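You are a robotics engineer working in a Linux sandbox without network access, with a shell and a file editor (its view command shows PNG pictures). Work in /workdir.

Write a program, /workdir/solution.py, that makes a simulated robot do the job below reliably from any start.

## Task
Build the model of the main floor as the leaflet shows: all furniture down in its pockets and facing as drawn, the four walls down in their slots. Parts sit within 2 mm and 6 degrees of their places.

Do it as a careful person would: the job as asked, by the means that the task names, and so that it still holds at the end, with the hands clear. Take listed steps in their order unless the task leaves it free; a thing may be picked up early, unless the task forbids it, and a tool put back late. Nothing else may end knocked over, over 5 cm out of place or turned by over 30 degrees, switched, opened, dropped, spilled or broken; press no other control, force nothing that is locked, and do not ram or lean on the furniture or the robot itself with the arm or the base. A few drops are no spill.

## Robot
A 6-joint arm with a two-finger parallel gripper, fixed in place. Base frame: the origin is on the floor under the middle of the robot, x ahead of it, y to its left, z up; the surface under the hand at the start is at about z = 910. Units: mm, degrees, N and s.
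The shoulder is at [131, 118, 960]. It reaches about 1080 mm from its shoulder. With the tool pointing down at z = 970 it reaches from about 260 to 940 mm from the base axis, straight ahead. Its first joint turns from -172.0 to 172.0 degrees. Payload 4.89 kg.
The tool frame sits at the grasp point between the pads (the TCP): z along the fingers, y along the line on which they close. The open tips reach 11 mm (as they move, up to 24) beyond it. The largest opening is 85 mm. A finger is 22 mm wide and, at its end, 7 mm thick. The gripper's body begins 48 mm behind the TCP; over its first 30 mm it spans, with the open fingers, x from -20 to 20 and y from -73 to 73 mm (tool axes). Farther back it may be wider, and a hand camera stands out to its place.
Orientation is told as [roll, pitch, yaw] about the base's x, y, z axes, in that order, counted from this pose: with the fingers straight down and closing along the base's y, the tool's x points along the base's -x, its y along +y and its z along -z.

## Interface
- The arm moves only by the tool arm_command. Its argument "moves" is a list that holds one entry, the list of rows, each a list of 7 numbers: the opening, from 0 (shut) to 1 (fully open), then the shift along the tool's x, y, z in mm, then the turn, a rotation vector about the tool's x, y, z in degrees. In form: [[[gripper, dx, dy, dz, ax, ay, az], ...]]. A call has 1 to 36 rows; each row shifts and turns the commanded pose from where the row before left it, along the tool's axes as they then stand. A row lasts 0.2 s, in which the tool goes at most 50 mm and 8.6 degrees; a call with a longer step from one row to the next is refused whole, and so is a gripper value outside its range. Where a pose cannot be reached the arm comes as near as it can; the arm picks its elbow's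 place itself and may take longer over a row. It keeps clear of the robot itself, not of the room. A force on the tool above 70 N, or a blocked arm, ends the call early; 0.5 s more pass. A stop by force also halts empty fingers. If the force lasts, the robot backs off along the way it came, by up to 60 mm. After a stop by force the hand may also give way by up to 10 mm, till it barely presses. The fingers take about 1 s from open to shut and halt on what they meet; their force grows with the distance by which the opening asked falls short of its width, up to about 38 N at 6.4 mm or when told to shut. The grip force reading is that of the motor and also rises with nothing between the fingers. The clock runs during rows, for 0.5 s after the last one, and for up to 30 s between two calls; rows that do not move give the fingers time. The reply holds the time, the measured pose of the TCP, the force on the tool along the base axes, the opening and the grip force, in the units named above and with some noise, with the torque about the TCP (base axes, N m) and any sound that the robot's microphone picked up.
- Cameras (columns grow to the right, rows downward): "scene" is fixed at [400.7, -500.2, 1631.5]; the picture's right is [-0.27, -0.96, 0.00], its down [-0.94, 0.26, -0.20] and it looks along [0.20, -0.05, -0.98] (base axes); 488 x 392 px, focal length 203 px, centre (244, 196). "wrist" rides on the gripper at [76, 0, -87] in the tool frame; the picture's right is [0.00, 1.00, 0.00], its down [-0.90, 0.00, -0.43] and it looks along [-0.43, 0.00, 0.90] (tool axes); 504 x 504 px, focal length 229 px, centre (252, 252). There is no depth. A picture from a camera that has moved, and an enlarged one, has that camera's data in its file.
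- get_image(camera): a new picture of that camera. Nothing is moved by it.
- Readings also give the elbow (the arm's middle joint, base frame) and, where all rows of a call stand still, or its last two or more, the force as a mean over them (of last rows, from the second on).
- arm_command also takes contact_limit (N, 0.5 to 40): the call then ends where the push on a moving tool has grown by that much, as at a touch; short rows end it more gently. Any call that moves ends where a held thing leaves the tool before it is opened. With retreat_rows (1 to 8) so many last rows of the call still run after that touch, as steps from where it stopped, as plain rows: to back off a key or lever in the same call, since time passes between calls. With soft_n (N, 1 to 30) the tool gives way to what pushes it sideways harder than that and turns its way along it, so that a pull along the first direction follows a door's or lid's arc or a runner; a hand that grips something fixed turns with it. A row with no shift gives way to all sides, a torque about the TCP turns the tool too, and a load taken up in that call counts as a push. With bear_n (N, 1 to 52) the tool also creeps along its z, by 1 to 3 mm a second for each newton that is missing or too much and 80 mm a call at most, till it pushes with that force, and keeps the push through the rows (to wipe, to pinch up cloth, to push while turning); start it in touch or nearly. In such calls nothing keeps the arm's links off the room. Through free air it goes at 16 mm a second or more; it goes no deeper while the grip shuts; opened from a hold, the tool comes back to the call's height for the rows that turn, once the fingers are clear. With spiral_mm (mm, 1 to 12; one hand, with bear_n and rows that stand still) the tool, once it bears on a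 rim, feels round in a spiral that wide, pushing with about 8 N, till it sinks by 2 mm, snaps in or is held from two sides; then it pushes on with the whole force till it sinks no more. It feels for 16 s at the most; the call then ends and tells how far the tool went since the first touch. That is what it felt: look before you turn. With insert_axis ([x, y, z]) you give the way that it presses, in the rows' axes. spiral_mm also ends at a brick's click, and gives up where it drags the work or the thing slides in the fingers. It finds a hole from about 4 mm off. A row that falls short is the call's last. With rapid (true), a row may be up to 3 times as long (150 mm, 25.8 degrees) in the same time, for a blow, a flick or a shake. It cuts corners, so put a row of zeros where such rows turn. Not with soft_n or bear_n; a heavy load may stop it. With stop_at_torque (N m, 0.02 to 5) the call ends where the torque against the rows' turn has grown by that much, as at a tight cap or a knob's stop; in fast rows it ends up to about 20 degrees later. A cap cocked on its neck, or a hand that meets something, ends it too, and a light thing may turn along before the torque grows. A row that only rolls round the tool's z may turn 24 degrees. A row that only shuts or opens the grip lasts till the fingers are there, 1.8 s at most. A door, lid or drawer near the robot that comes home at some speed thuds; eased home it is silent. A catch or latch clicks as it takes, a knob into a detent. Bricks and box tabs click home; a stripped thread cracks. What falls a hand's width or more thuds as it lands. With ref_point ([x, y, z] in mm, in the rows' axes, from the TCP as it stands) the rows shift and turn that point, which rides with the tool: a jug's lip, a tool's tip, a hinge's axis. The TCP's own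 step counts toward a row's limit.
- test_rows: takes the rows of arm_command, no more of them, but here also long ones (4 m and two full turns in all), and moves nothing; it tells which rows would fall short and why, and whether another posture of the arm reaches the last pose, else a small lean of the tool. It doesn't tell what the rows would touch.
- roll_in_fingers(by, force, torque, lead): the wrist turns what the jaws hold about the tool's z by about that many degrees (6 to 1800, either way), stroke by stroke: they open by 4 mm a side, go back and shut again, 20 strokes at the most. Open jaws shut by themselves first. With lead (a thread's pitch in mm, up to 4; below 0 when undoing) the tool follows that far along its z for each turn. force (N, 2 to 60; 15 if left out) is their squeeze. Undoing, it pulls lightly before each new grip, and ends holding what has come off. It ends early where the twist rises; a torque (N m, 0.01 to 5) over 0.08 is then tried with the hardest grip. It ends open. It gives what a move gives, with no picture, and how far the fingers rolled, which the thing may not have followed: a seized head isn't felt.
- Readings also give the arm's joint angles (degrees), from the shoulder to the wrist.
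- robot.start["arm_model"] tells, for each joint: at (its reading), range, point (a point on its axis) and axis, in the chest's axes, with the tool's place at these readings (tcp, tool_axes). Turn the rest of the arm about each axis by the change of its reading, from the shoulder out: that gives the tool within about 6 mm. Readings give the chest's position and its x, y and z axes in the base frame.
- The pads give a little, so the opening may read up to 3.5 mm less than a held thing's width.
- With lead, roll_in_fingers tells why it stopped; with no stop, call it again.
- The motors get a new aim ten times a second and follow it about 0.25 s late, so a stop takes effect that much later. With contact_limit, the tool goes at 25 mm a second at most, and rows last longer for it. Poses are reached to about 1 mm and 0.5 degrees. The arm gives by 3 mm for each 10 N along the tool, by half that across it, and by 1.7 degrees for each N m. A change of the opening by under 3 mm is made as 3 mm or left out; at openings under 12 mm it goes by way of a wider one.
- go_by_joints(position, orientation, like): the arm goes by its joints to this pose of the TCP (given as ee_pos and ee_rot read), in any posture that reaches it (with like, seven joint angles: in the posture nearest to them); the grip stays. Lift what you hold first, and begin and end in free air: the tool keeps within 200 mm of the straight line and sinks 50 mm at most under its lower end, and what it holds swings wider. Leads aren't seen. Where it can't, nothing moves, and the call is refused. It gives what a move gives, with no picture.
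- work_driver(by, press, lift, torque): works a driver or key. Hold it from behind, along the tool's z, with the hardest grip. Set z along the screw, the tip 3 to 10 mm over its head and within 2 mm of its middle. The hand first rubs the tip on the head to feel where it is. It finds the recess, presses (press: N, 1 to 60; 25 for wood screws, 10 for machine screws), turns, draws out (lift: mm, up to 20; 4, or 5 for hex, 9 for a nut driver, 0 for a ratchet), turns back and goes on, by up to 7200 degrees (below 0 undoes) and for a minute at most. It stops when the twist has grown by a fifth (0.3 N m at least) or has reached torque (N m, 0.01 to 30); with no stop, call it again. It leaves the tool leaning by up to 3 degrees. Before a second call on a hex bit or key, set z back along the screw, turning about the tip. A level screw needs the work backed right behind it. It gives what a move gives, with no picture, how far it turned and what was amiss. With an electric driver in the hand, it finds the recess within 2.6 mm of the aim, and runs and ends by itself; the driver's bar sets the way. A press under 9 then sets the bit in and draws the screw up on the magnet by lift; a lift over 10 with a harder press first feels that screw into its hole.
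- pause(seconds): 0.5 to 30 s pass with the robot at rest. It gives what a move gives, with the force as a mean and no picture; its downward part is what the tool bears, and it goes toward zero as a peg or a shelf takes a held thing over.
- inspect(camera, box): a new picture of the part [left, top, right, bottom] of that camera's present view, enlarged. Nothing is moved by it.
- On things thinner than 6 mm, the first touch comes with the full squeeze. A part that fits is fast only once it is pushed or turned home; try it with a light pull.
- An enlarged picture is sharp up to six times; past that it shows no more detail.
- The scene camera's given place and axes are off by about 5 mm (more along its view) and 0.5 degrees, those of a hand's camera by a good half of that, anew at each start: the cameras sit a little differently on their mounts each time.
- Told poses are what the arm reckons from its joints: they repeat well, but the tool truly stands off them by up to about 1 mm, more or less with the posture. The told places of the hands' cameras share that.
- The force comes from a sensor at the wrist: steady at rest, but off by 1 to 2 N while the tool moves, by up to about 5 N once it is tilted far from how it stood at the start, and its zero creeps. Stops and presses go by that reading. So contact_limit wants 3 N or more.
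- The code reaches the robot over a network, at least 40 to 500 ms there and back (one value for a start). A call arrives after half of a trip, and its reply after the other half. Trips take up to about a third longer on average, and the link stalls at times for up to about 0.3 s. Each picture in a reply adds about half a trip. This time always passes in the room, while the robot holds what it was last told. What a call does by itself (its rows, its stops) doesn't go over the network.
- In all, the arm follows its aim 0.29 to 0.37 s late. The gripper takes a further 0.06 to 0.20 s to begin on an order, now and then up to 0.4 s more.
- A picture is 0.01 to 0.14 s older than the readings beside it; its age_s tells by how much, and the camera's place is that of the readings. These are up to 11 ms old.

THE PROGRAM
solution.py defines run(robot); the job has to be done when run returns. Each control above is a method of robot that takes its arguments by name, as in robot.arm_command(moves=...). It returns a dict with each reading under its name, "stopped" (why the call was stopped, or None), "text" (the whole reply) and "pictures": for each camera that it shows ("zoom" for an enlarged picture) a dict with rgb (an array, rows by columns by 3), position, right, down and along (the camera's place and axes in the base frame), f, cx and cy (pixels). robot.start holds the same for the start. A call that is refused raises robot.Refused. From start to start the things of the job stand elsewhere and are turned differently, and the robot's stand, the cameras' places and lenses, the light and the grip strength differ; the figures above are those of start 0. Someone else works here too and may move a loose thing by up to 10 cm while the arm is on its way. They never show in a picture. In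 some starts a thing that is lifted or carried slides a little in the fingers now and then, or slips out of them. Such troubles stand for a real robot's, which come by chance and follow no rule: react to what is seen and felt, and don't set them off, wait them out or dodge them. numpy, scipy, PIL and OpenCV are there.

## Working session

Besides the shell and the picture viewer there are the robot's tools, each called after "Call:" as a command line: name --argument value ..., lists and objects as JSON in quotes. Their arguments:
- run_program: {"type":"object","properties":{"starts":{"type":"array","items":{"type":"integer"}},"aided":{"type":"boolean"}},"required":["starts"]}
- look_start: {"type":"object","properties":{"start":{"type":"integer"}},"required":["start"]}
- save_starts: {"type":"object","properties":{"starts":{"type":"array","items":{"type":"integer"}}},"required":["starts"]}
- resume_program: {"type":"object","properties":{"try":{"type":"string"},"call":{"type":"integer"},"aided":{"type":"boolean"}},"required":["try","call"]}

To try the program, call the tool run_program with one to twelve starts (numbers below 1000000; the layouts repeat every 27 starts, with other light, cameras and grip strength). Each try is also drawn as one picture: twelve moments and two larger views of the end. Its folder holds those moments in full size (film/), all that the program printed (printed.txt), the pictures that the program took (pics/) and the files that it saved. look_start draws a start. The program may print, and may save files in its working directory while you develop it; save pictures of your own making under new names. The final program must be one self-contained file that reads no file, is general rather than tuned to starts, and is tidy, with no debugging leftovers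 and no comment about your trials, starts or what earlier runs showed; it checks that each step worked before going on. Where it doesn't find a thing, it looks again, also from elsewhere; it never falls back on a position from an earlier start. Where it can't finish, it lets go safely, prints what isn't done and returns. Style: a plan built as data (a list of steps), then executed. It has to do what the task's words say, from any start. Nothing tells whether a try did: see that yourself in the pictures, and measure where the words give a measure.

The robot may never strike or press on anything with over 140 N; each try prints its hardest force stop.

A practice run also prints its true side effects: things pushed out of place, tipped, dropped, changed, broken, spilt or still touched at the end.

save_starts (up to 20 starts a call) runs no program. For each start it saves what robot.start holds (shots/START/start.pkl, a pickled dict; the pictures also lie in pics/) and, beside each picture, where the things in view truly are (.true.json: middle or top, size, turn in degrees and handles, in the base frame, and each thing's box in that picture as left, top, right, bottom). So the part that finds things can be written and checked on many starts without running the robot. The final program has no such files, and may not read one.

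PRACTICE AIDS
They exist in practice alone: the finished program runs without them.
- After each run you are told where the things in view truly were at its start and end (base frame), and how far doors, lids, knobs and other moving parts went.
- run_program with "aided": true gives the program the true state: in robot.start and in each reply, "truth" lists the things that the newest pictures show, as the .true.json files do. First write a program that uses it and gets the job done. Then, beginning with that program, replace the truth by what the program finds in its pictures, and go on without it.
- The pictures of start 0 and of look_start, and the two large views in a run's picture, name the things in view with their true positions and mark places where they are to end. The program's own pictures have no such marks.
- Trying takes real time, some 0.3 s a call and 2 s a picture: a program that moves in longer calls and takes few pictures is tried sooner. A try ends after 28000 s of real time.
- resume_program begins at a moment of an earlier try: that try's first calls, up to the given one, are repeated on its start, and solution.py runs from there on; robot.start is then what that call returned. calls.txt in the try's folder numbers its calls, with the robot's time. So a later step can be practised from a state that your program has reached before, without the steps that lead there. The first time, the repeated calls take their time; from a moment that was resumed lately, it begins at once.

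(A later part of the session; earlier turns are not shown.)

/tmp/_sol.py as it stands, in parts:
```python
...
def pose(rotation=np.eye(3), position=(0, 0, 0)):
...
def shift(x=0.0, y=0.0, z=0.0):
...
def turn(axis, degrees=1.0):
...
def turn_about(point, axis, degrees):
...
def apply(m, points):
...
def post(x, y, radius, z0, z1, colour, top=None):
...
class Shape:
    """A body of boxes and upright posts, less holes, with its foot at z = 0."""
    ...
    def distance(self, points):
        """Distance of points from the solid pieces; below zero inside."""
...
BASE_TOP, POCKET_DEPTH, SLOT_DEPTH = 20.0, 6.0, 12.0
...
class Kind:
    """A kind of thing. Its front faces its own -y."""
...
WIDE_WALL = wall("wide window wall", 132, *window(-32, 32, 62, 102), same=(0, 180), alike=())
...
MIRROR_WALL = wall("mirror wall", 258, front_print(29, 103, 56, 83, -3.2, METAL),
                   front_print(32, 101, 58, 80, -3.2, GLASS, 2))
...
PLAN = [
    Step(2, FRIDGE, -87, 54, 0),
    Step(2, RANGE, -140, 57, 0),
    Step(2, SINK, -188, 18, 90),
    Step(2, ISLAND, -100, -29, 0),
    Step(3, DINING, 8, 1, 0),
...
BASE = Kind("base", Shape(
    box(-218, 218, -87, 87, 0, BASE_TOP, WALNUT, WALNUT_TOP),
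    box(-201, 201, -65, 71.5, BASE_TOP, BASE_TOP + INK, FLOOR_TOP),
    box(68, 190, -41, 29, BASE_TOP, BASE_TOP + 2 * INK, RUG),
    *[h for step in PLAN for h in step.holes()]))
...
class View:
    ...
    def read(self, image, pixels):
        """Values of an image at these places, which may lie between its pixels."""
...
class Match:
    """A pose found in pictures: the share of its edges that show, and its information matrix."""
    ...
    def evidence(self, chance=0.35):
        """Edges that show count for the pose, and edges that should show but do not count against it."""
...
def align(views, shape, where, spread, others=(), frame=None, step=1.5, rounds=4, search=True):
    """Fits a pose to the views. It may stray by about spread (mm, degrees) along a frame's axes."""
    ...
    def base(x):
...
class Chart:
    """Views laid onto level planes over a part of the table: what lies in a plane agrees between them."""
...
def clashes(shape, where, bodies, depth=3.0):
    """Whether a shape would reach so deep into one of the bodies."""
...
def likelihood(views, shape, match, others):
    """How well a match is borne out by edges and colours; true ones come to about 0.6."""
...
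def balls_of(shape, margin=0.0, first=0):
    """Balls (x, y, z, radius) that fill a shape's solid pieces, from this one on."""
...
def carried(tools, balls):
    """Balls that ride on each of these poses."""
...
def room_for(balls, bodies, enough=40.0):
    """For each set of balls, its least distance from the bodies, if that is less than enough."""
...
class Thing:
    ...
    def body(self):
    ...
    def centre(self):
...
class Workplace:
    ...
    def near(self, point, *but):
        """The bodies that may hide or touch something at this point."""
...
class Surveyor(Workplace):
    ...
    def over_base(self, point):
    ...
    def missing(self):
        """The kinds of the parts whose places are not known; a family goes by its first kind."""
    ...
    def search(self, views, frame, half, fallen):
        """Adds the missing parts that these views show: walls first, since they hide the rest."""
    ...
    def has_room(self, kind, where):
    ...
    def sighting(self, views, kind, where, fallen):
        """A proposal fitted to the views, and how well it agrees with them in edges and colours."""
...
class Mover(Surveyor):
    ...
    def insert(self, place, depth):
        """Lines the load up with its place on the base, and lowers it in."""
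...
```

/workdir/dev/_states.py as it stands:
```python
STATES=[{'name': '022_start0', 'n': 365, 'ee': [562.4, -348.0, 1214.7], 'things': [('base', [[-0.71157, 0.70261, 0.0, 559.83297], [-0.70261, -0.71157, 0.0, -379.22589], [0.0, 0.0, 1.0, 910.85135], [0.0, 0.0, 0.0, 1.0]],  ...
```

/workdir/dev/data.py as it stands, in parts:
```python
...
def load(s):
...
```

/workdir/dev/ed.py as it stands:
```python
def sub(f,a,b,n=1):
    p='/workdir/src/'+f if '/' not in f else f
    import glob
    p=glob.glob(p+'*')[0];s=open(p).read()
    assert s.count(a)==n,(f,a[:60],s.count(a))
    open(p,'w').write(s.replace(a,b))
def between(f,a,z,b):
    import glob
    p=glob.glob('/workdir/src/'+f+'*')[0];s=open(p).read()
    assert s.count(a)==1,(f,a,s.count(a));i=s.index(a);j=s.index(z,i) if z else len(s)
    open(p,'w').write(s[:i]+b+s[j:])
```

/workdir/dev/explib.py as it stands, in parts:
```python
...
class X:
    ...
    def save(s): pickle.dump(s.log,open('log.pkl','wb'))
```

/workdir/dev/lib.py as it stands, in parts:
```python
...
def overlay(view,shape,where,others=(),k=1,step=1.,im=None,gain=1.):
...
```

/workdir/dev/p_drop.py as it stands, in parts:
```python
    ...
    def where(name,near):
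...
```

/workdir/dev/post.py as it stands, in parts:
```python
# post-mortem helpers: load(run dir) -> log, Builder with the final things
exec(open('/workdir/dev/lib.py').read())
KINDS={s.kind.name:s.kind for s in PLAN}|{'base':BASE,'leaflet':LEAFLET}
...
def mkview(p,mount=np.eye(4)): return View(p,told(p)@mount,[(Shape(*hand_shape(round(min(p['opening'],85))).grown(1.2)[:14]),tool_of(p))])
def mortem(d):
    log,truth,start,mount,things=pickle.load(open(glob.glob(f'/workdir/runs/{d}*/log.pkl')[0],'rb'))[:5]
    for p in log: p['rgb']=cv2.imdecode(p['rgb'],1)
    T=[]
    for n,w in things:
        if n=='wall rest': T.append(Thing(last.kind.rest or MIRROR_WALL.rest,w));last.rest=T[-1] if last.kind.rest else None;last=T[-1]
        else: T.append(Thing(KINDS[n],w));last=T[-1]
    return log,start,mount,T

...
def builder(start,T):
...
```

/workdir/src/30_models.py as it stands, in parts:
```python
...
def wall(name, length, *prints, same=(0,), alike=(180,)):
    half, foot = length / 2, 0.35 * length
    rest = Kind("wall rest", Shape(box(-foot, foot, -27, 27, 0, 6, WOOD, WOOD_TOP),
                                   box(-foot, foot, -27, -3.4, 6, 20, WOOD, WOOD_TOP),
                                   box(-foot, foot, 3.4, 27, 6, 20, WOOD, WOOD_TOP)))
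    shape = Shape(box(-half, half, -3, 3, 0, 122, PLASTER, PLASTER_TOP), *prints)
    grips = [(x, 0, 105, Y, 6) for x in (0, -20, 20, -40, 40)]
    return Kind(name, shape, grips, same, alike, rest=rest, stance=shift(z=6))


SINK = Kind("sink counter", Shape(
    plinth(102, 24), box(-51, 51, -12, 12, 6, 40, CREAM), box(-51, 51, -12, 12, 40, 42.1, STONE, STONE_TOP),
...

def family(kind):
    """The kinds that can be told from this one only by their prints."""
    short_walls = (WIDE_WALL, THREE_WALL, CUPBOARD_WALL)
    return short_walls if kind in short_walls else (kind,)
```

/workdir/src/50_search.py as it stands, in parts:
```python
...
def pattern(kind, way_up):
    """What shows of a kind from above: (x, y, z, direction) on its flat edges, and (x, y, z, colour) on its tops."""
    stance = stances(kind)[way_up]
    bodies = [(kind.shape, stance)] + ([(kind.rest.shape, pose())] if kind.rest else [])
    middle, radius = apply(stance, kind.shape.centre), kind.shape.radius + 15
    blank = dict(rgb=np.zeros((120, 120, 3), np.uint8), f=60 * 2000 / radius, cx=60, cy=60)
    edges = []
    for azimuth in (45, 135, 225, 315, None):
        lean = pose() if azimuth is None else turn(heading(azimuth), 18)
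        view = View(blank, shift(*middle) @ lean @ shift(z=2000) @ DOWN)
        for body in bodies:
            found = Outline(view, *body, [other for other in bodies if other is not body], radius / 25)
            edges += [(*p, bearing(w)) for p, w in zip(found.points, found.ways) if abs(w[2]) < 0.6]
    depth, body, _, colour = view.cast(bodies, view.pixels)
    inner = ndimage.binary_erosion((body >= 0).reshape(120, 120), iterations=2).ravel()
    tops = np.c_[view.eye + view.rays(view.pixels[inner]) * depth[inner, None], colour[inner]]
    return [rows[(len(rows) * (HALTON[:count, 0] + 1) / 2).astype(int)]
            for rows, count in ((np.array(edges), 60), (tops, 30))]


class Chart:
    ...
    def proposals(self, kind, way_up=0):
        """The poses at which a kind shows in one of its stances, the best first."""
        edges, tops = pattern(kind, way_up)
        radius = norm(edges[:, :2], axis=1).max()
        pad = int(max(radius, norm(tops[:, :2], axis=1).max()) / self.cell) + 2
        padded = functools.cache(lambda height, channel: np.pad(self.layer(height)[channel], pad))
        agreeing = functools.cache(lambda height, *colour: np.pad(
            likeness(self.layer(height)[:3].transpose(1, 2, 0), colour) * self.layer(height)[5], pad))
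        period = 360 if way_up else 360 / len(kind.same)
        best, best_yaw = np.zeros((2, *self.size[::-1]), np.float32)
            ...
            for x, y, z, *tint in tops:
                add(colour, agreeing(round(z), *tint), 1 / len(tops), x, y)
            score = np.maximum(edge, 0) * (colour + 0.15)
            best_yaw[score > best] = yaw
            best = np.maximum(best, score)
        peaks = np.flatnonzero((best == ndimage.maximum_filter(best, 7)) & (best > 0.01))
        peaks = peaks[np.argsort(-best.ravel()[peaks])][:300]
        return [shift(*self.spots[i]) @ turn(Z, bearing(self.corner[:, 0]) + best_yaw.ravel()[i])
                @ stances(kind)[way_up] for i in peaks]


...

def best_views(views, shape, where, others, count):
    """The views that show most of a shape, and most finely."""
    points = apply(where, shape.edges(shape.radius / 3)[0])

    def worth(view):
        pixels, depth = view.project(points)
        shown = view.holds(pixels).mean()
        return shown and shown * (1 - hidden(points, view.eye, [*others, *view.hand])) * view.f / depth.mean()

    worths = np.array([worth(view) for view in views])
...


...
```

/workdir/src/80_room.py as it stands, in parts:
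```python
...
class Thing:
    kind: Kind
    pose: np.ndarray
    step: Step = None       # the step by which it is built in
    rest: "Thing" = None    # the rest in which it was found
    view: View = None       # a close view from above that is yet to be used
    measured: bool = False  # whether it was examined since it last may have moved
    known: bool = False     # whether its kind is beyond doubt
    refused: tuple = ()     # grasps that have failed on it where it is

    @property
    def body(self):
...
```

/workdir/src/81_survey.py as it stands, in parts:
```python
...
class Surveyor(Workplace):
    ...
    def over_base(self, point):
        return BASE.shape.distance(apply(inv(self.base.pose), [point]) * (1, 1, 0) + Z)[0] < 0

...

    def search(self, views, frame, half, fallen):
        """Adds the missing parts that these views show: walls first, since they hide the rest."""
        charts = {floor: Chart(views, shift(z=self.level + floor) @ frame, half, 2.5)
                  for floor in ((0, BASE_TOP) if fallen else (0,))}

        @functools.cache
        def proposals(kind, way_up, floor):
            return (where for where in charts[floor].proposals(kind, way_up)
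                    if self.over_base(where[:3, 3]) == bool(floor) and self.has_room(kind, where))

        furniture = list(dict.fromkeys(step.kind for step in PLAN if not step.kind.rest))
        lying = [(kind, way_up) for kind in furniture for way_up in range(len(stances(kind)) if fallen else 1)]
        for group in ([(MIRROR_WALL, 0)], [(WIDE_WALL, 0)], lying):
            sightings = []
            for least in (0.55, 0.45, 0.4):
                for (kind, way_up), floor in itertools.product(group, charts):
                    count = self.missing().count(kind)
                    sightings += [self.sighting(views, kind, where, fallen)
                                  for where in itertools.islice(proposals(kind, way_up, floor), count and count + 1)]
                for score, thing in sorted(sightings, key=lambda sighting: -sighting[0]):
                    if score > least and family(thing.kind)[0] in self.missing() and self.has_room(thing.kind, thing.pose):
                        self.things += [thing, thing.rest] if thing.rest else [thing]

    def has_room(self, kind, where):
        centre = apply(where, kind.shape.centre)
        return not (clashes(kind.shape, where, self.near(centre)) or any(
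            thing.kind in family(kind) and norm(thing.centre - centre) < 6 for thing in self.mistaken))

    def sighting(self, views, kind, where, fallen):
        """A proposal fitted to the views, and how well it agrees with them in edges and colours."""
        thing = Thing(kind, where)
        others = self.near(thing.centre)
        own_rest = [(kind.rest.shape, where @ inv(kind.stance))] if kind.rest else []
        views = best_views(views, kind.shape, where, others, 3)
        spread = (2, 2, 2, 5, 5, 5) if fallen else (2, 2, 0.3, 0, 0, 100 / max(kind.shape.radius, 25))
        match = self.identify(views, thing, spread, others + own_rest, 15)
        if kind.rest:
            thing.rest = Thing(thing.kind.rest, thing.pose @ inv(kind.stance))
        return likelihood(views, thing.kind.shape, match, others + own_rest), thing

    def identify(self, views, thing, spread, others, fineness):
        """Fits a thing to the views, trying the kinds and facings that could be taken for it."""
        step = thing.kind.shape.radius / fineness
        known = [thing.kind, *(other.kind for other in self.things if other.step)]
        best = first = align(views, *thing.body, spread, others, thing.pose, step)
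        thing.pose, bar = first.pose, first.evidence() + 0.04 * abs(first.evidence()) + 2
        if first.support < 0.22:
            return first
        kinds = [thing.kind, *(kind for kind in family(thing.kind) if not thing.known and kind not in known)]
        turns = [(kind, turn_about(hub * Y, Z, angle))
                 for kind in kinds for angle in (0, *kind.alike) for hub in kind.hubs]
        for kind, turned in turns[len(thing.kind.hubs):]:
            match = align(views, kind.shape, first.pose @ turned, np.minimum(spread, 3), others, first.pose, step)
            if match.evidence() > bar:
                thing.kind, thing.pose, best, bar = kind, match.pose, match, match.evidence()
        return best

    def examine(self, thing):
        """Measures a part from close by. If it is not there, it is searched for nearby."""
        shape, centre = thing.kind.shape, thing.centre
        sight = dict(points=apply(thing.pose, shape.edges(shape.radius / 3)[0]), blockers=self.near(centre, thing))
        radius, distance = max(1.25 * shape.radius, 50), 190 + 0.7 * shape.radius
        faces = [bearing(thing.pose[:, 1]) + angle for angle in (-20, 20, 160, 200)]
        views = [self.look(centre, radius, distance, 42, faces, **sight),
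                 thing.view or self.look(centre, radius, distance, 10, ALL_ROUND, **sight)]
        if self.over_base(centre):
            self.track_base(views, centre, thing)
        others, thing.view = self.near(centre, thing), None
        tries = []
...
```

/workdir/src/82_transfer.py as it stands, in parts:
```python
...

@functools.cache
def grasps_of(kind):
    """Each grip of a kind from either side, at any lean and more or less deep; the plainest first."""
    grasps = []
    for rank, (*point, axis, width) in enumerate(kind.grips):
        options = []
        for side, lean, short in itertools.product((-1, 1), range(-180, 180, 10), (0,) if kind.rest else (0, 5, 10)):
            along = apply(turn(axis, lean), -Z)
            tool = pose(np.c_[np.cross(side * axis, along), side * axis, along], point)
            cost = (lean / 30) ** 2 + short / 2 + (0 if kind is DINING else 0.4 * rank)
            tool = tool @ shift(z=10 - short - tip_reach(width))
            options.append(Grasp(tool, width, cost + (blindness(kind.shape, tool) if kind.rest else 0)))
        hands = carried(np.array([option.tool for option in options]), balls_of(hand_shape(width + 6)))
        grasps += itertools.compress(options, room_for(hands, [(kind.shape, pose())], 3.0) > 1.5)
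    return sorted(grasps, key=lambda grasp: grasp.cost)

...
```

View /workdir/view/m.png

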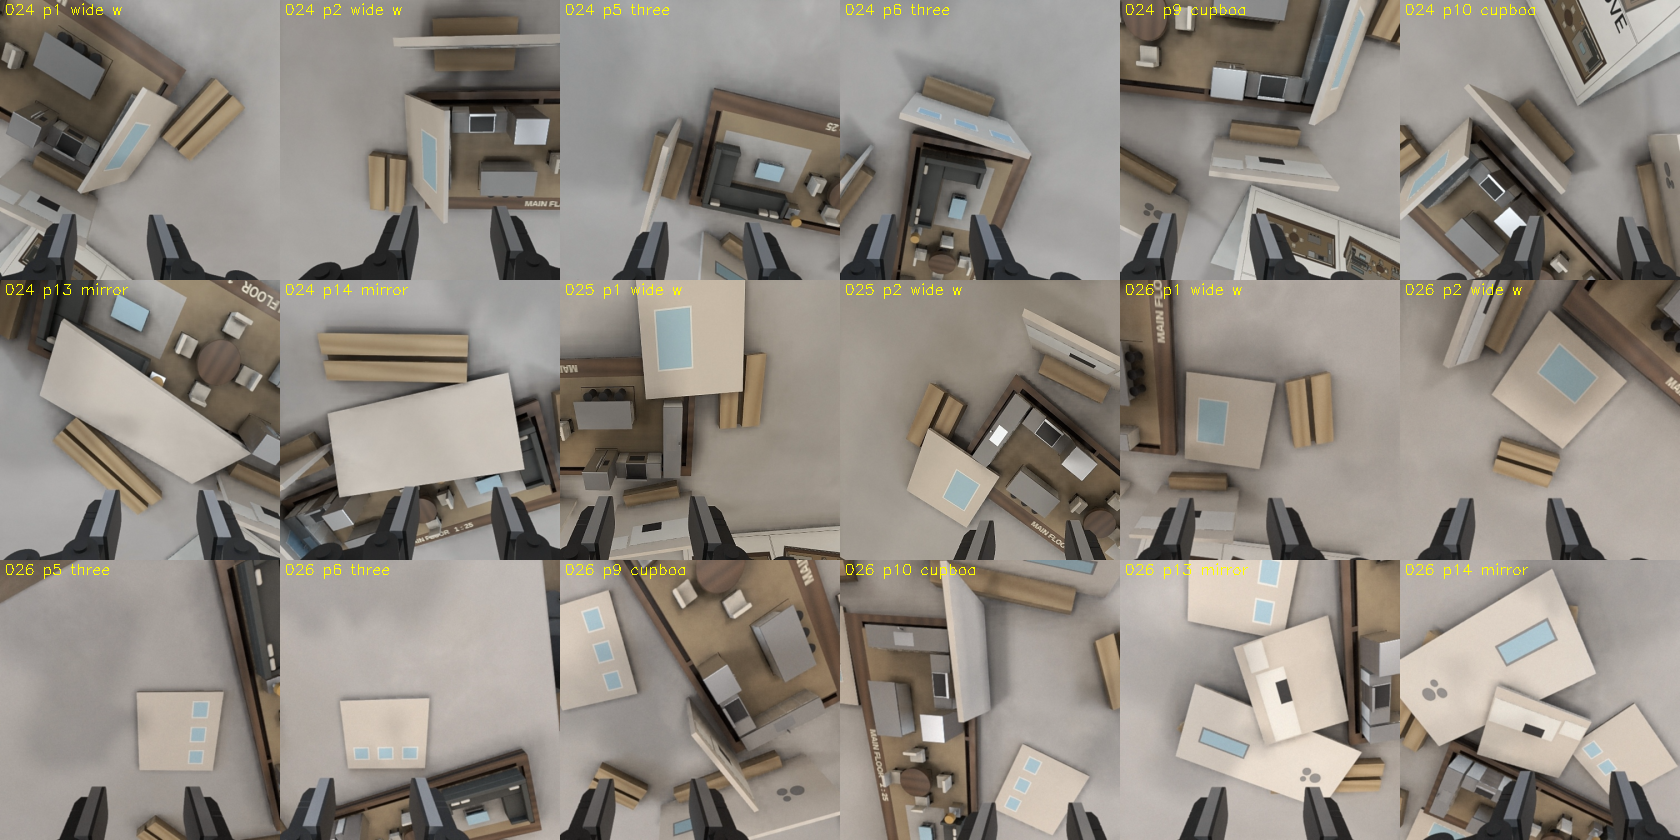

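```bash
cd /workdir && cp -r src dev/src_022 && python3 - <<'E'
import sys;sys.path.insert(0,'/workdir/dev')
from ed import sub,between
sub('30',"""    grips = [(x, 0, 105, Y, 6) for x in (0, -20, 20, -40, 40)]
    return Kind(name, shape, grips, same, alike, rest=rest, stance=shift(z=6))
""","""    grips = [(x, 0, 105, Y, 6) for x in (0, -20, 20, -40, 40)]
    grips += [(side * x, 0, z, Y, 6) for x, z in ((half - 17, 105), (half - 17, 61), (half - 17, 17), (15, 17))
              for side in (-1, 1)]
    return Kind(name, shape, grips, same, alike, rest=rest, stance=shift(z=6))
""")
sub('30','''def family(kind):''','''@functools.cache
def plate(kind):
    """A wall without its prints."""
    return Shape(kind.shape.pieces[0])


def doubles(kind, tumbled):
    """The turns after which a kind could be taken for itself."""
    if kind.rest and tumbled:
        return [turn(Z, facing) @ turn_about(plate(kind).centre, Y, angle)
                for facing in (0, *kind.alike) for angle in range(0, 360, 180 if kind is MIRROR_WALL else 90)]
    return [pose(), *(turn_about(hub * Y, Z, angle) for angle in kind.alike for hub in kind.hubs)]


def family(kind):''')
sub('50','''@functools.cache
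def stances(kind):
    """The ways in which a kind can rest on a level top, upright first."""
    if kind.rest:
        return [kind.stance]
''','''def grounded(shape, rotation):
    """The pose in which a shape, so turned, stands on z = 0 with its middle over the origin."""
    corners = apply(rotation, shape.corners)
    return shift(*-corners.mean(0)[:2], -corners[:, 2].min()) @ rotation


@functools.cache
def stances(kind):
    """The ways in which a kind can rest, upright first: furniture on a level top, a wall in a rest."""
    if kind.rest:
        return [kind.stance @ grounded(plate(kind), turn(Y, angle)) for angle in (0, 90, -90, 180)]
''')
sub('50','''@functools.cache
def pattern(kind, way_up):''','''@functools.cache
def ways_up(kind):
    """The poses in which a kind is looked for. A wall that has fallen may lean on something at any angle."""
    if not kind.rest:
        return stances(kind)
    leans = [turn(X, angle) for angle in (0, 18, 33, 46, 57, 68, 79, 90)]
    leans += [turn(Y, angle) @ turn(X, 90) for angle in np.degrees(np.array([12, 24]) / plate(kind).hi[0, 0])]
    poses = [grounded(plate(kind), lean) for lean in leans]
    return [kind.stance, *poses, shift(z=35) @ poses[7]]


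@functools.cache
def pattern(kind, way_up):''')
sub('50','''    stance = stances(kind)[way_up]
    bodies = [(kind.shape, stance)] + ([(kind.rest.shape, pose())] if kind.rest else [])
''','''    stance = ways_up(kind)[way_up]
    bodies = [(kind.shape, stance)]
    if kind.rest:
        bodies = [(plate(kind), stance)] if way_up else [*bodies, (kind.rest.shape, pose())]
''')
sub('50',"@ stances(kind)[way_up] for i in peaks]","@ ways_up(kind)[way_up] for i in peaks]")
sub('50','''"""The poses at which a kind shows in one of its stances, the best first."""''','''"""The poses at which a kind shows one way up, the best first."""''')
sub('80','''    rest: "Thing" = None    # the rest in which it was found
''','')
sub('80','''    refused: tuple''','''    tumbled: bool = False   # whether it may have come to lie any way up
    refused: tuple''')
between('81','    def search(self, views','    def has_room','''    def search(self, views, frame, half, fallen):
        """Adds the missing parts that these views show: walls first, since they hide the rest."""
        charts = {floor: Chart(views, shift(z=self.level + floor) @ frame, half, 2.5)
                  for floor in ((0, BASE_TOP) if fallen else (0,))}

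        @functools.cache
        def sighter(kind, way_up, floor):
            proposals = charts[floor].proposals(kind, way_up)
            if kind.rest and way_up:
                return (self.sighting_of_plate(views, kind, where) for where in proposals[:2])
            return (self.sighting(views, kind, where, fallen) for where in proposals
                    if self.over_base(where[:3, 3]) == bool(floor) and self.has_room(kind, where))

        furniture = list(dict.fromkeys(step.kind for step in PLAN if not step.kind.rest))
        for kinds in ([MIRROR_WALL], [WIDE_WALL], furniture):
            sightings = []
            for least in (0.55, 0.45, 0.4):
                for kind, floor in itertools.product(set(kinds) & set(self.missing()), charts):
                    for way_up in range(len(ways_up(kind)) if fallen else 1):
                        sightings += itertools.islice(sighter(kind, way_up, floor), self.missing().count(kind) + 1)
                for score, thing in sorted(sightings, key=lambda sighting: -sighting[0]):
                    wanted = score > least and family(thing.kind)[0] in self.missing()
                    if wanted and self.has_room(thing.kind, thing.pose):
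                        self.add(thing)

    def add(self, thing):
        """Takes note of a part, and of the rest with which a wall was sighted."""
        if thing.kind.rest and not thing.tumbled and not self.seat_of(thing.kind, thing.pose):
            rest = Thing(thing.kind.rest, thing.pose @ inv(thing.kind.stance))
            self.things = [other for other in self.things
                           if other not in self.rests() or not clashes(*rest.body, [other.body])] + [rest]
        self.things.append(thing)

    def rests(self):
        return [thing for thing in self.things if any(thing.kind is step.kind.rest for step in PLAN)]

    def seat_of(self, kind, where):
        """The base or the rest in or on which a part stands in this pose; None if there is none."""
        corners = apply(where, kind.shape.corners)
        if not kind.rest:
            return self.base if self.over_base(corners.mean(0)) else None
        foot = corners[np.argsort(corners[:, 2])[:4]].mean(0)
        if abs(where[2, 1]) > 0.2 or foot[2] > self.level + BASE_TOP + 2:
            return None
        return next((seat for seat in (self.base, *self.rests()) if covers(*seat.body, foot)), None)

''')
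sub('81','''        return BASE.shape.distance(apply(inv(self.base.pose), [point]) * (1, 1, 0) + Z)[0] < 0''','''        return covers(*self.base.body, point)''')
sub('50','''def best_views(''','''def covers(shape, where, point):
    """Whether a point lies above or below a level body."""
    return shape.distance(apply(inv(where), [point]) * (1, 1, 0) + Z)[0] < 0


def best_views(''')
between('81','    def sighting(self','    def examine','''    def sighting(self, views, kind, where, fallen):
        """A proposal fitted to the views, and how well it agrees with them in edges and colours."""
        thing = Thing(kind, where)
        others = self.near(thing.centre)
        views = best_views(views, kind.shape, where, others, 3)
        others += [(kind.rest.shape, where @ inv(kind.stance))] if kind.rest else []
        level = not fallen or kind.rest
        spread = (2, 2, 0.3, 0, 0, 100 / max(kind.shape.radius, 25)) if level else (2, 2, 2, 5, 5, 5)
        match = self.identify(views, thing, spread, others, 15)
        return likelihood(views, thing.kind.shape, match, others), thing

    def sighting_of_plate(self, views, kind, where):
        """The same for a wall that has fallen, by its outline alone."""
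        shape, others = plate(kind), self.near(apply(where, kind.shape.centre))
        views, match = best_views(views, shape, where, [], 3), Match(where)
        for spread, hiding in ((5, []), (2.5, []), (1.5, others)):
            match = align(views, shape, match.pose, [spread] * 6, hiding, step=shape.radius / 15)
        return likelihood(views, shape, match, others), Thing(kind, match.pose, tumbled=True)

    def identify(self, views, thing, spread, others, fineness):
        """Fits a thing to the views, trying the kinds and facings that could be taken for it."""
        step = thing.kind.shape.radius / fineness
        if thing.kind.rest:     # a wall's long edges fit anywhere along it: its ends have to be sought
            shape = plate(thing.kind)
            rough = align(views, shape, thing.pose, spread, others, thing.pose, step).pose
            thing.pose = max((align(views, shape, rough @ shift(x), (12, 0.3, *np.minimum(spread[2:], 0.5)), others,
                                    rough, step) for x in (0, -30, 30, -60, 60)), key=Match.evidence).pose
        best = first = align(views, *thing.body, spread, others, thing.pose, step)
        thing.pose, bar = first.pose, first.evidence() + 0.04 * abs(first.evidence()) + 2
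        if first.support < 0.22:
            return first
        known = [thing.kind, *(other.kind for other in self.things if other.step)]
        kinds = [thing.kind, *(kind for kind in family(thing.kind) if not thing.known and kind not in known)]
        for kind, turned in [(kind, turned) for kind in kinds for turned in doubles(kind, thing.tumbled)][1:]:
            match = align(views, kind.shape, first.pose @ turned, np.minimum(spread, 3), others, first.pose, step)
            if match.evidence() > bar:
                thing.kind, thing.pose, best, bar = kind, match.pose, match, match.evidence()
        return best

''')
E
grep -n '\.rest\b' src/8*.py src/9*.py | grep -v 'kind\.rest' ; sed -i 's/T.append(Thing(last.kind.rest or MIRROR_WALL.rest,w));last.rest=T\[-1\] if last.kind.rest else None;last=T\[-1\]/T.append(Thing(last.kind.rest or (MIRROR_WALL if norm(w[:2,3]-mr)<30 else WIDE_WALL).rest,w));last=T[-1]/; s/^    T=\[\]$/    T=[];mr=next((np.array(w)[:2,3] for S in STATES if d.endswith(S["name"][3:]) for n,w,i in S["things"] if n=="mirror wall"),np.zeros(2))/' dev/post.py; sed -i '2a exec(open("/workdir/dev/_states.py").read())' dev/post.py
cat > dev/w2.py <<'E'
exec(open('/workdir/dev/post.py').read())
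ims=[];res=[]
for d in sys.argv[2:]:
    log,start,mount,T=mortem(d);drops=pickle.load(open(glob.glob(f'/workdir/runs/{d}*/log.pkl')[0],'rb'))[1]
    S=[s for s in STATES if d.endswith(s['name'][3:])][0]
    walls={n:Thing(KINDS[n],np.array(w)) for n,w,i in S['things'] if 'wall' in n}
    T=[t for t in T if 'wall' not in t.kind.name]+list(walls.values())+[Thing(w.kind.rest,w.pose@inv(w.kind.stance)) for w in walls.values()]
    b=builder(start,T);b.edge=S['edge']
    for name,w,ps in drops:
        t=walls[name];b.things.remove(t);t.pose=w;views=[mkview(log[i],mount) for i in ps];t0=time.time();n=len(b.things)
        miss=b.missing;before=collections.Counter(miss());b.missing=lambda:list((collections.Counter(miss())-before+collections.Counter([family(t.kind)[0]])).elements()) if len(b.things)==n else []
        b.search(views,shift(*t.centre[:2]),(160,160),True);del b.missing
        tr=[x for i in ps for x in log[i]['truth'] if x['name'][6:]==name]
        if len(b.things)==n: print(d,name,'NOT FOUND',tr[-1]['centre'] if tr else None);ims.append(cv2.resize(views[0].rgb,(330,330)));continue
        f=b.things[-1];t1=time.time();m=b.identify(views,f,(2,2,2,4,1,1.5),b.near(f.centre,f),25)
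        print(d,name,'->',f.kind.name,f.centre.round(),'tilt %.0f'%np.degrees(np.arccos(f.pose[2,2])),'tumb',f.tumbled,'sup %.2f'%m.support,'true',tr and (tr[-1]['centre'],tr[-1].get('tilt')),'%.0f+%.0fs'%(t1-t0,time.time()-t1),flush=True)
        ims.append(cv2.resize(overlay(views[0],*f.body,b.near(f.centre,f),step=3),(330,330)))
        res.append((d,name,f.kind.name,f.pose))
save(ims,4,sys.argv[1]);pickle.dump(res,open(f'/workdir/dev/{sys.argv[1]}.pkl','wb'))
E
export OMP_NUM_THREADS=1; python3 dev/w2.py wa 023_start29 024_start4 > /tmp/a.txt 2>&1 & python3 dev/w2.py wb 025_start15 026_start35; wait; cat /tmp/a.txt
```

```text
src/81_survey.py:226:        for spread in ((2, 2, 2, 4, 1, 1.5) if thing.rest else (2, 2, 2, 1.5, 1.5, 3), (5, 5, 5, 6, 6, 8)):
src/81_survey.py:241:        if thing.rest and norm(thing.rest.centre - thing.centre) < 70 and not fallen:
src/81_survey.py:242:            self.things.remove(thing.rest)
src/90_build.py:17:        seat = self.base if self.over_base(where[:3, 3]) else thing.rest
src/90_build.py:25:        if thing.rest:
src/90_build.py:26:            poses = [thing.rest.pose @ turn(Z, angle) @ thing.kind.stance for angle in (0, 180)]
src/90_build.py:76:        if thing.rest:
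src/90_build.py:115:        if thing.rest:      # a wall may tip as it is let go: the fingers, nearly shut, stand it upright
src/90_build.py:139:            self.carry(above(depth + (9 if thing.rest else 4)), step=5, contact_limit=6)
src/90_build.py:142:            if (self.slot_in if thing.rest else self.tap_in)(self.base.pose @ place, depth):
src/90_build.py:173:        half, space = shape.hi[0, 0], Space(self.bodies(self.load, self.base, self.load.rest), self.grasp.width,
src/90_build.py:192:        if self.load.rest:
src/90_build.py:289:        twists = (0,) if thing.rest or self.over_base(thing.centre) else (0, 15, -15, 30, -30, 42, -42)
src/90_build.py:294:            options = [(sources, goals, 40)] if thing.rest else [
src/90_build.py:309:            match = align(views, shape, thing.pose, (1, 1, 1, 3 if thing.rest else 0.5, 0.5, 1), others, thing.pose,
Traceback (most recent call last):
  File "/workdir/dev/w2.py", line 12, in <module>
    b.search(views,shift(*t.centre[:2]),(160,160),True);del b.missing
    ~~~~~~~~^^^^^^^^^^^^^^^^^^^^^^^^^^^^^^^^^^^^^^^^^^^
  File "/tmp/_sol.py", line 1492, in search
    sightings += itertools.islice(sighter(kind, way_up, floor), self.missing().count(kind) + 1)
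                                  ~~~~~~~^^^^^^^^^^^^^^^^^^^^^
  File "/tmp/_sol.py", line 1480, in sighter
    proposals = charts[floor].proposals(kind, way_up)
  File "/tmp/_sol.py", line 781, in proposals
    edges, tops = pattern(kind, way_up)
                  ~~~~~~~^^^^^^^^^^^^^^
  File "/tmp/_sol.py", line 728, in pattern
    return [rows[(len(rows) * (HALTON[:count, 0] + 1) / 2).astype(int)]
            ~~~~^^^^^^^^^^^^^^^^^^^^^^^^^^^^^^^^^^^^^^^^^^^^^^^^^^^^^^^
IndexError: index 0 is out of bounds for axis 0 with size 0Traceback (most recent call last):
  File "/workdir/dev/w2.py", line 12, in <module>
    b.search(views,shift(*t.centre[:2]),(160,160),True);del b.missing
    ~~~~~~~~^^^^^^^^^^^^^^^^^^^^^^^^^^^^^^^^^^^^^^^^^^^
  File "/tmp/_sol.py", line 1492, in search
    sightings += itertools.islice(sighter(kind, way_up, floor), self.missing().count(kind) + 1)
                                  ~~~~~~~^^^^^^^^^^^^^^^^^^^^^
  File "/tmp/_sol.py", line 1480, in sighter
    proposals = charts[floor].proposals(kind, way_up)
  File "/tmp/_sol.py", line 781, in proposals
    edges, tops = pattern(kind, way_up)
                  ~~~~~~~^^^^^^^^^^^^^^
  File "/tmp/_sol.py", line 728, in pattern
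    return [rows[(len(rows) * (HALTON[:count, 0] + 1) / 2).astype(int)]
            ~~~~^^^^^^^^^^^^^^^^^^^^^^^^^^^^^^^^^^^^^^^^^^^^^^^^^^^^^^^
IndexError: index 0 is out of bounds for axis 0 with size 0
```

```bash
cd /workdir && python3 - <<'E'
import sys;sys.path.insert(0,'/workdir/dev')
from ed import sub,between
sub('50',"""    inner = ndimage.binary_erosion((body >= 0).reshape(120, 120), iterations=2).ravel()
""","""    inset = ndimage.distance_transform_cdt((body >= 0).reshape(120, 120), "taxicab").ravel()
    inner = inset >= min(3, inset.max())
""")
E
export OMP_NUM_THREADS=1; python3 dev/w2.py wa 023_start29 024_start4 > /tmp/a.txt 2>&1 & python3 dev/w2.py wb 025_start15 026_start35; wait; cat /tmp/a.txt
```

```text
025_start15 wide window wall -> wide window wall [597. 181. 930.] tilt 89 tumb True sup 0.95 true ([597.0, 181.0, 929.0], 89) 17+3s
026_start35 wide window wall -> wide window wall [787.  83. 914.] tilt 90 tumb True sup 0.94 true ([787.0, 83.0, 913.0], 90) 18+3s
026_start35 three window wall -> three window wall [ 598. -273.  915.] tilt 90 tumb True sup 0.76 true ([599.0, -273.0, 913.0], 90) 20+3s
026_start35 cupboard wall -> cupboard wall [ 797. -178.  972.] tilt 0 tumb True sup 0.84 true ([797.0, -178.0, 971.0], 0) 20+3s
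026_start35 mirror wall NOT FOUND [834.0, -290.0, 933.0]
023_start29 wide window wall -> wide window wall [650. 167. 965.] tilt 59 tumb True sup 0.89 true ([650.0, 167.0, 964.0], 59) 17+3s
023_start29 three window wall -> three window wall [ 654. -299.  942.] tilt 62 tumb True sup 0.85 true [] 17+2s
023_start29 cupboard wall -> cupboard wall [830. 103. 978.] tilt 6 tumb True sup 0.82 true ([830.0, 102.0, 977.0], 6) 17+2s
023_start29 mirror wall -> mirror wall [ 785. -132.  934.] tilt 90 tumb True sup 0.95 true ([786.0, -133.0, 933.0], 90) 24+1s
024_start4 wide window wall -> wide window wall [ 816. -136.  965.] tilt 30 tumb True sup 0.87 true ([816.0, -136.0, 964.0], 30) 17+3s
024_start4 three window wall NOT FOUND None
024_start4 cupboard wall -> cupboard wall [ 861. -265.  977.] tilt 0 tumb False sup 0.82 true ([860.0, -265.0, 977.0], 0) 16+1s
024_start4 mirror wall NOT FOUND [695.0, -384.0, 949.0]
```

```bash
cd /workdir && cat > dev/w3.py <<'E'
exec(open('/workdir/dev/post.py').read())
d='024_start4';log,start,mount,T=mortem(d);drops=pickle.load(open(glob.glob(f'/workdir/runs/{d}*/log.pkl')[0],'rb'))[1]
S=[s for s in STATES if d.endswith(s['name'][3:])][0];ims=[]
walls={n:Thing(KINDS[n],np.array(w)) for n,w,i in S['things'] if 'wall' in n}
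T=[t for t in T if 'wall' not in t.kind.name]+[Thing(w.kind.rest,w.pose@inv(w.kind.stance)) for w in walls.values()]
b=builder(start,T)
for name,w,ps in (drops[1],drops[3]):
    k=family(KINDS[name])[0];views=[mkview(log[i],mount) for i in ps];c=apply(w,k.shape.centre);R=[]
    for floor in (0,20):
        ch=Chart(views,shift(z=b.level+floor)@shift(*c[:2]),(160,160),2.5)
        for u in range(1,len(ways_up(k))):
            for p in ch.proposals(k,u)[:2]: R.append((*b.sighting_of_plate(views,k,p),floor,u))
    R.sort(key=lambda r:-r[0])
    for s,t,f,u in R[:5]: print(name,'%.2f'%s,t.centre.round(),t.pose[2,:3],f,u,b.has_room(k,t.pose),[(o.kind.name,room_for(carried(t.pose[None],balls_of(k.shape)),[o.body],1.)[0].round(1)) for o in T if clashes(*t.body,[o.body],0)])
    ims+=[cv2.resize(overlay(v,plate(k),R[0][1].pose,step=3),(400,400)) for v in views]
save(ims,3)
E
OMP_NUM_THREADS=1 python3 dev/w3.py
```

```text
three window wall 0.74 [ 494. -476.  978.] [ 0. -0.  1.] 0 1 False [('wall rest', np.float64(-8.0))]
three window wall 0.48 [ 502. -470.  979.] [0.01 0.17 0.99] 0 2 False [('wall rest', np.float64(-4.7))]
three window wall 0.43 [ 563. -365.  926.] [0.03 1.   0.  ] 0 9 False [('base', np.float64(-9.2)), ('lamp table', np.float64(-3.0)), ('sofa', np.float64(-6.0)), ('coffee table', np.float64(-5.7))]
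three window wall 0.42 [ 563. -365.  926.] [0.03 1.   0.  ] 20 8 False [('base', np.float64(-9.0)), ('lamp table', np.float64(-3.0)), ('sofa', np.float64(-5.9)), ('coffee table', np.float64(-5.7))]
three window wall 0.34 [ 500. -475.  988.] [-0. -0.  1.] 20 1 False [('wall rest', np.float64(-3.5))]
mirror wall 0.78 [ 695. -384.  950.] [0.06 0.88 0.48] 0 6 False [('lamp table', np.float64(-1.4)), ('wall rest', np.float64(-5.3))]
mirror wall 0.78 [ 695. -384.  950.] [0.06 0.88 0.48] 0 5 False [('lamp table', np.float64(-1.4)), ('wall rest', np.float64(-5.3))]
mirror wall 0.78 [ 695. -384.  950.] [0.06 0.88 0.48] 20 7 False [('lamp table', np.float64(-1.4)), ('wall rest', np.float64(-5.3))]
mirror wall 0.78 [ 695. -384.  950.] [0.06 0.88 0.48] 20 6 False [('lamp table', np.float64(-1.4)), ('wall rest', np.float64(-5.3))]
mirror wall 0.78 [ 695. -384.  950.] [0.06 0.88 0.48] 20 5 False [('lamp table', np.float64(-1.4)), ('wall rest', np.float64(-5.3))]
```

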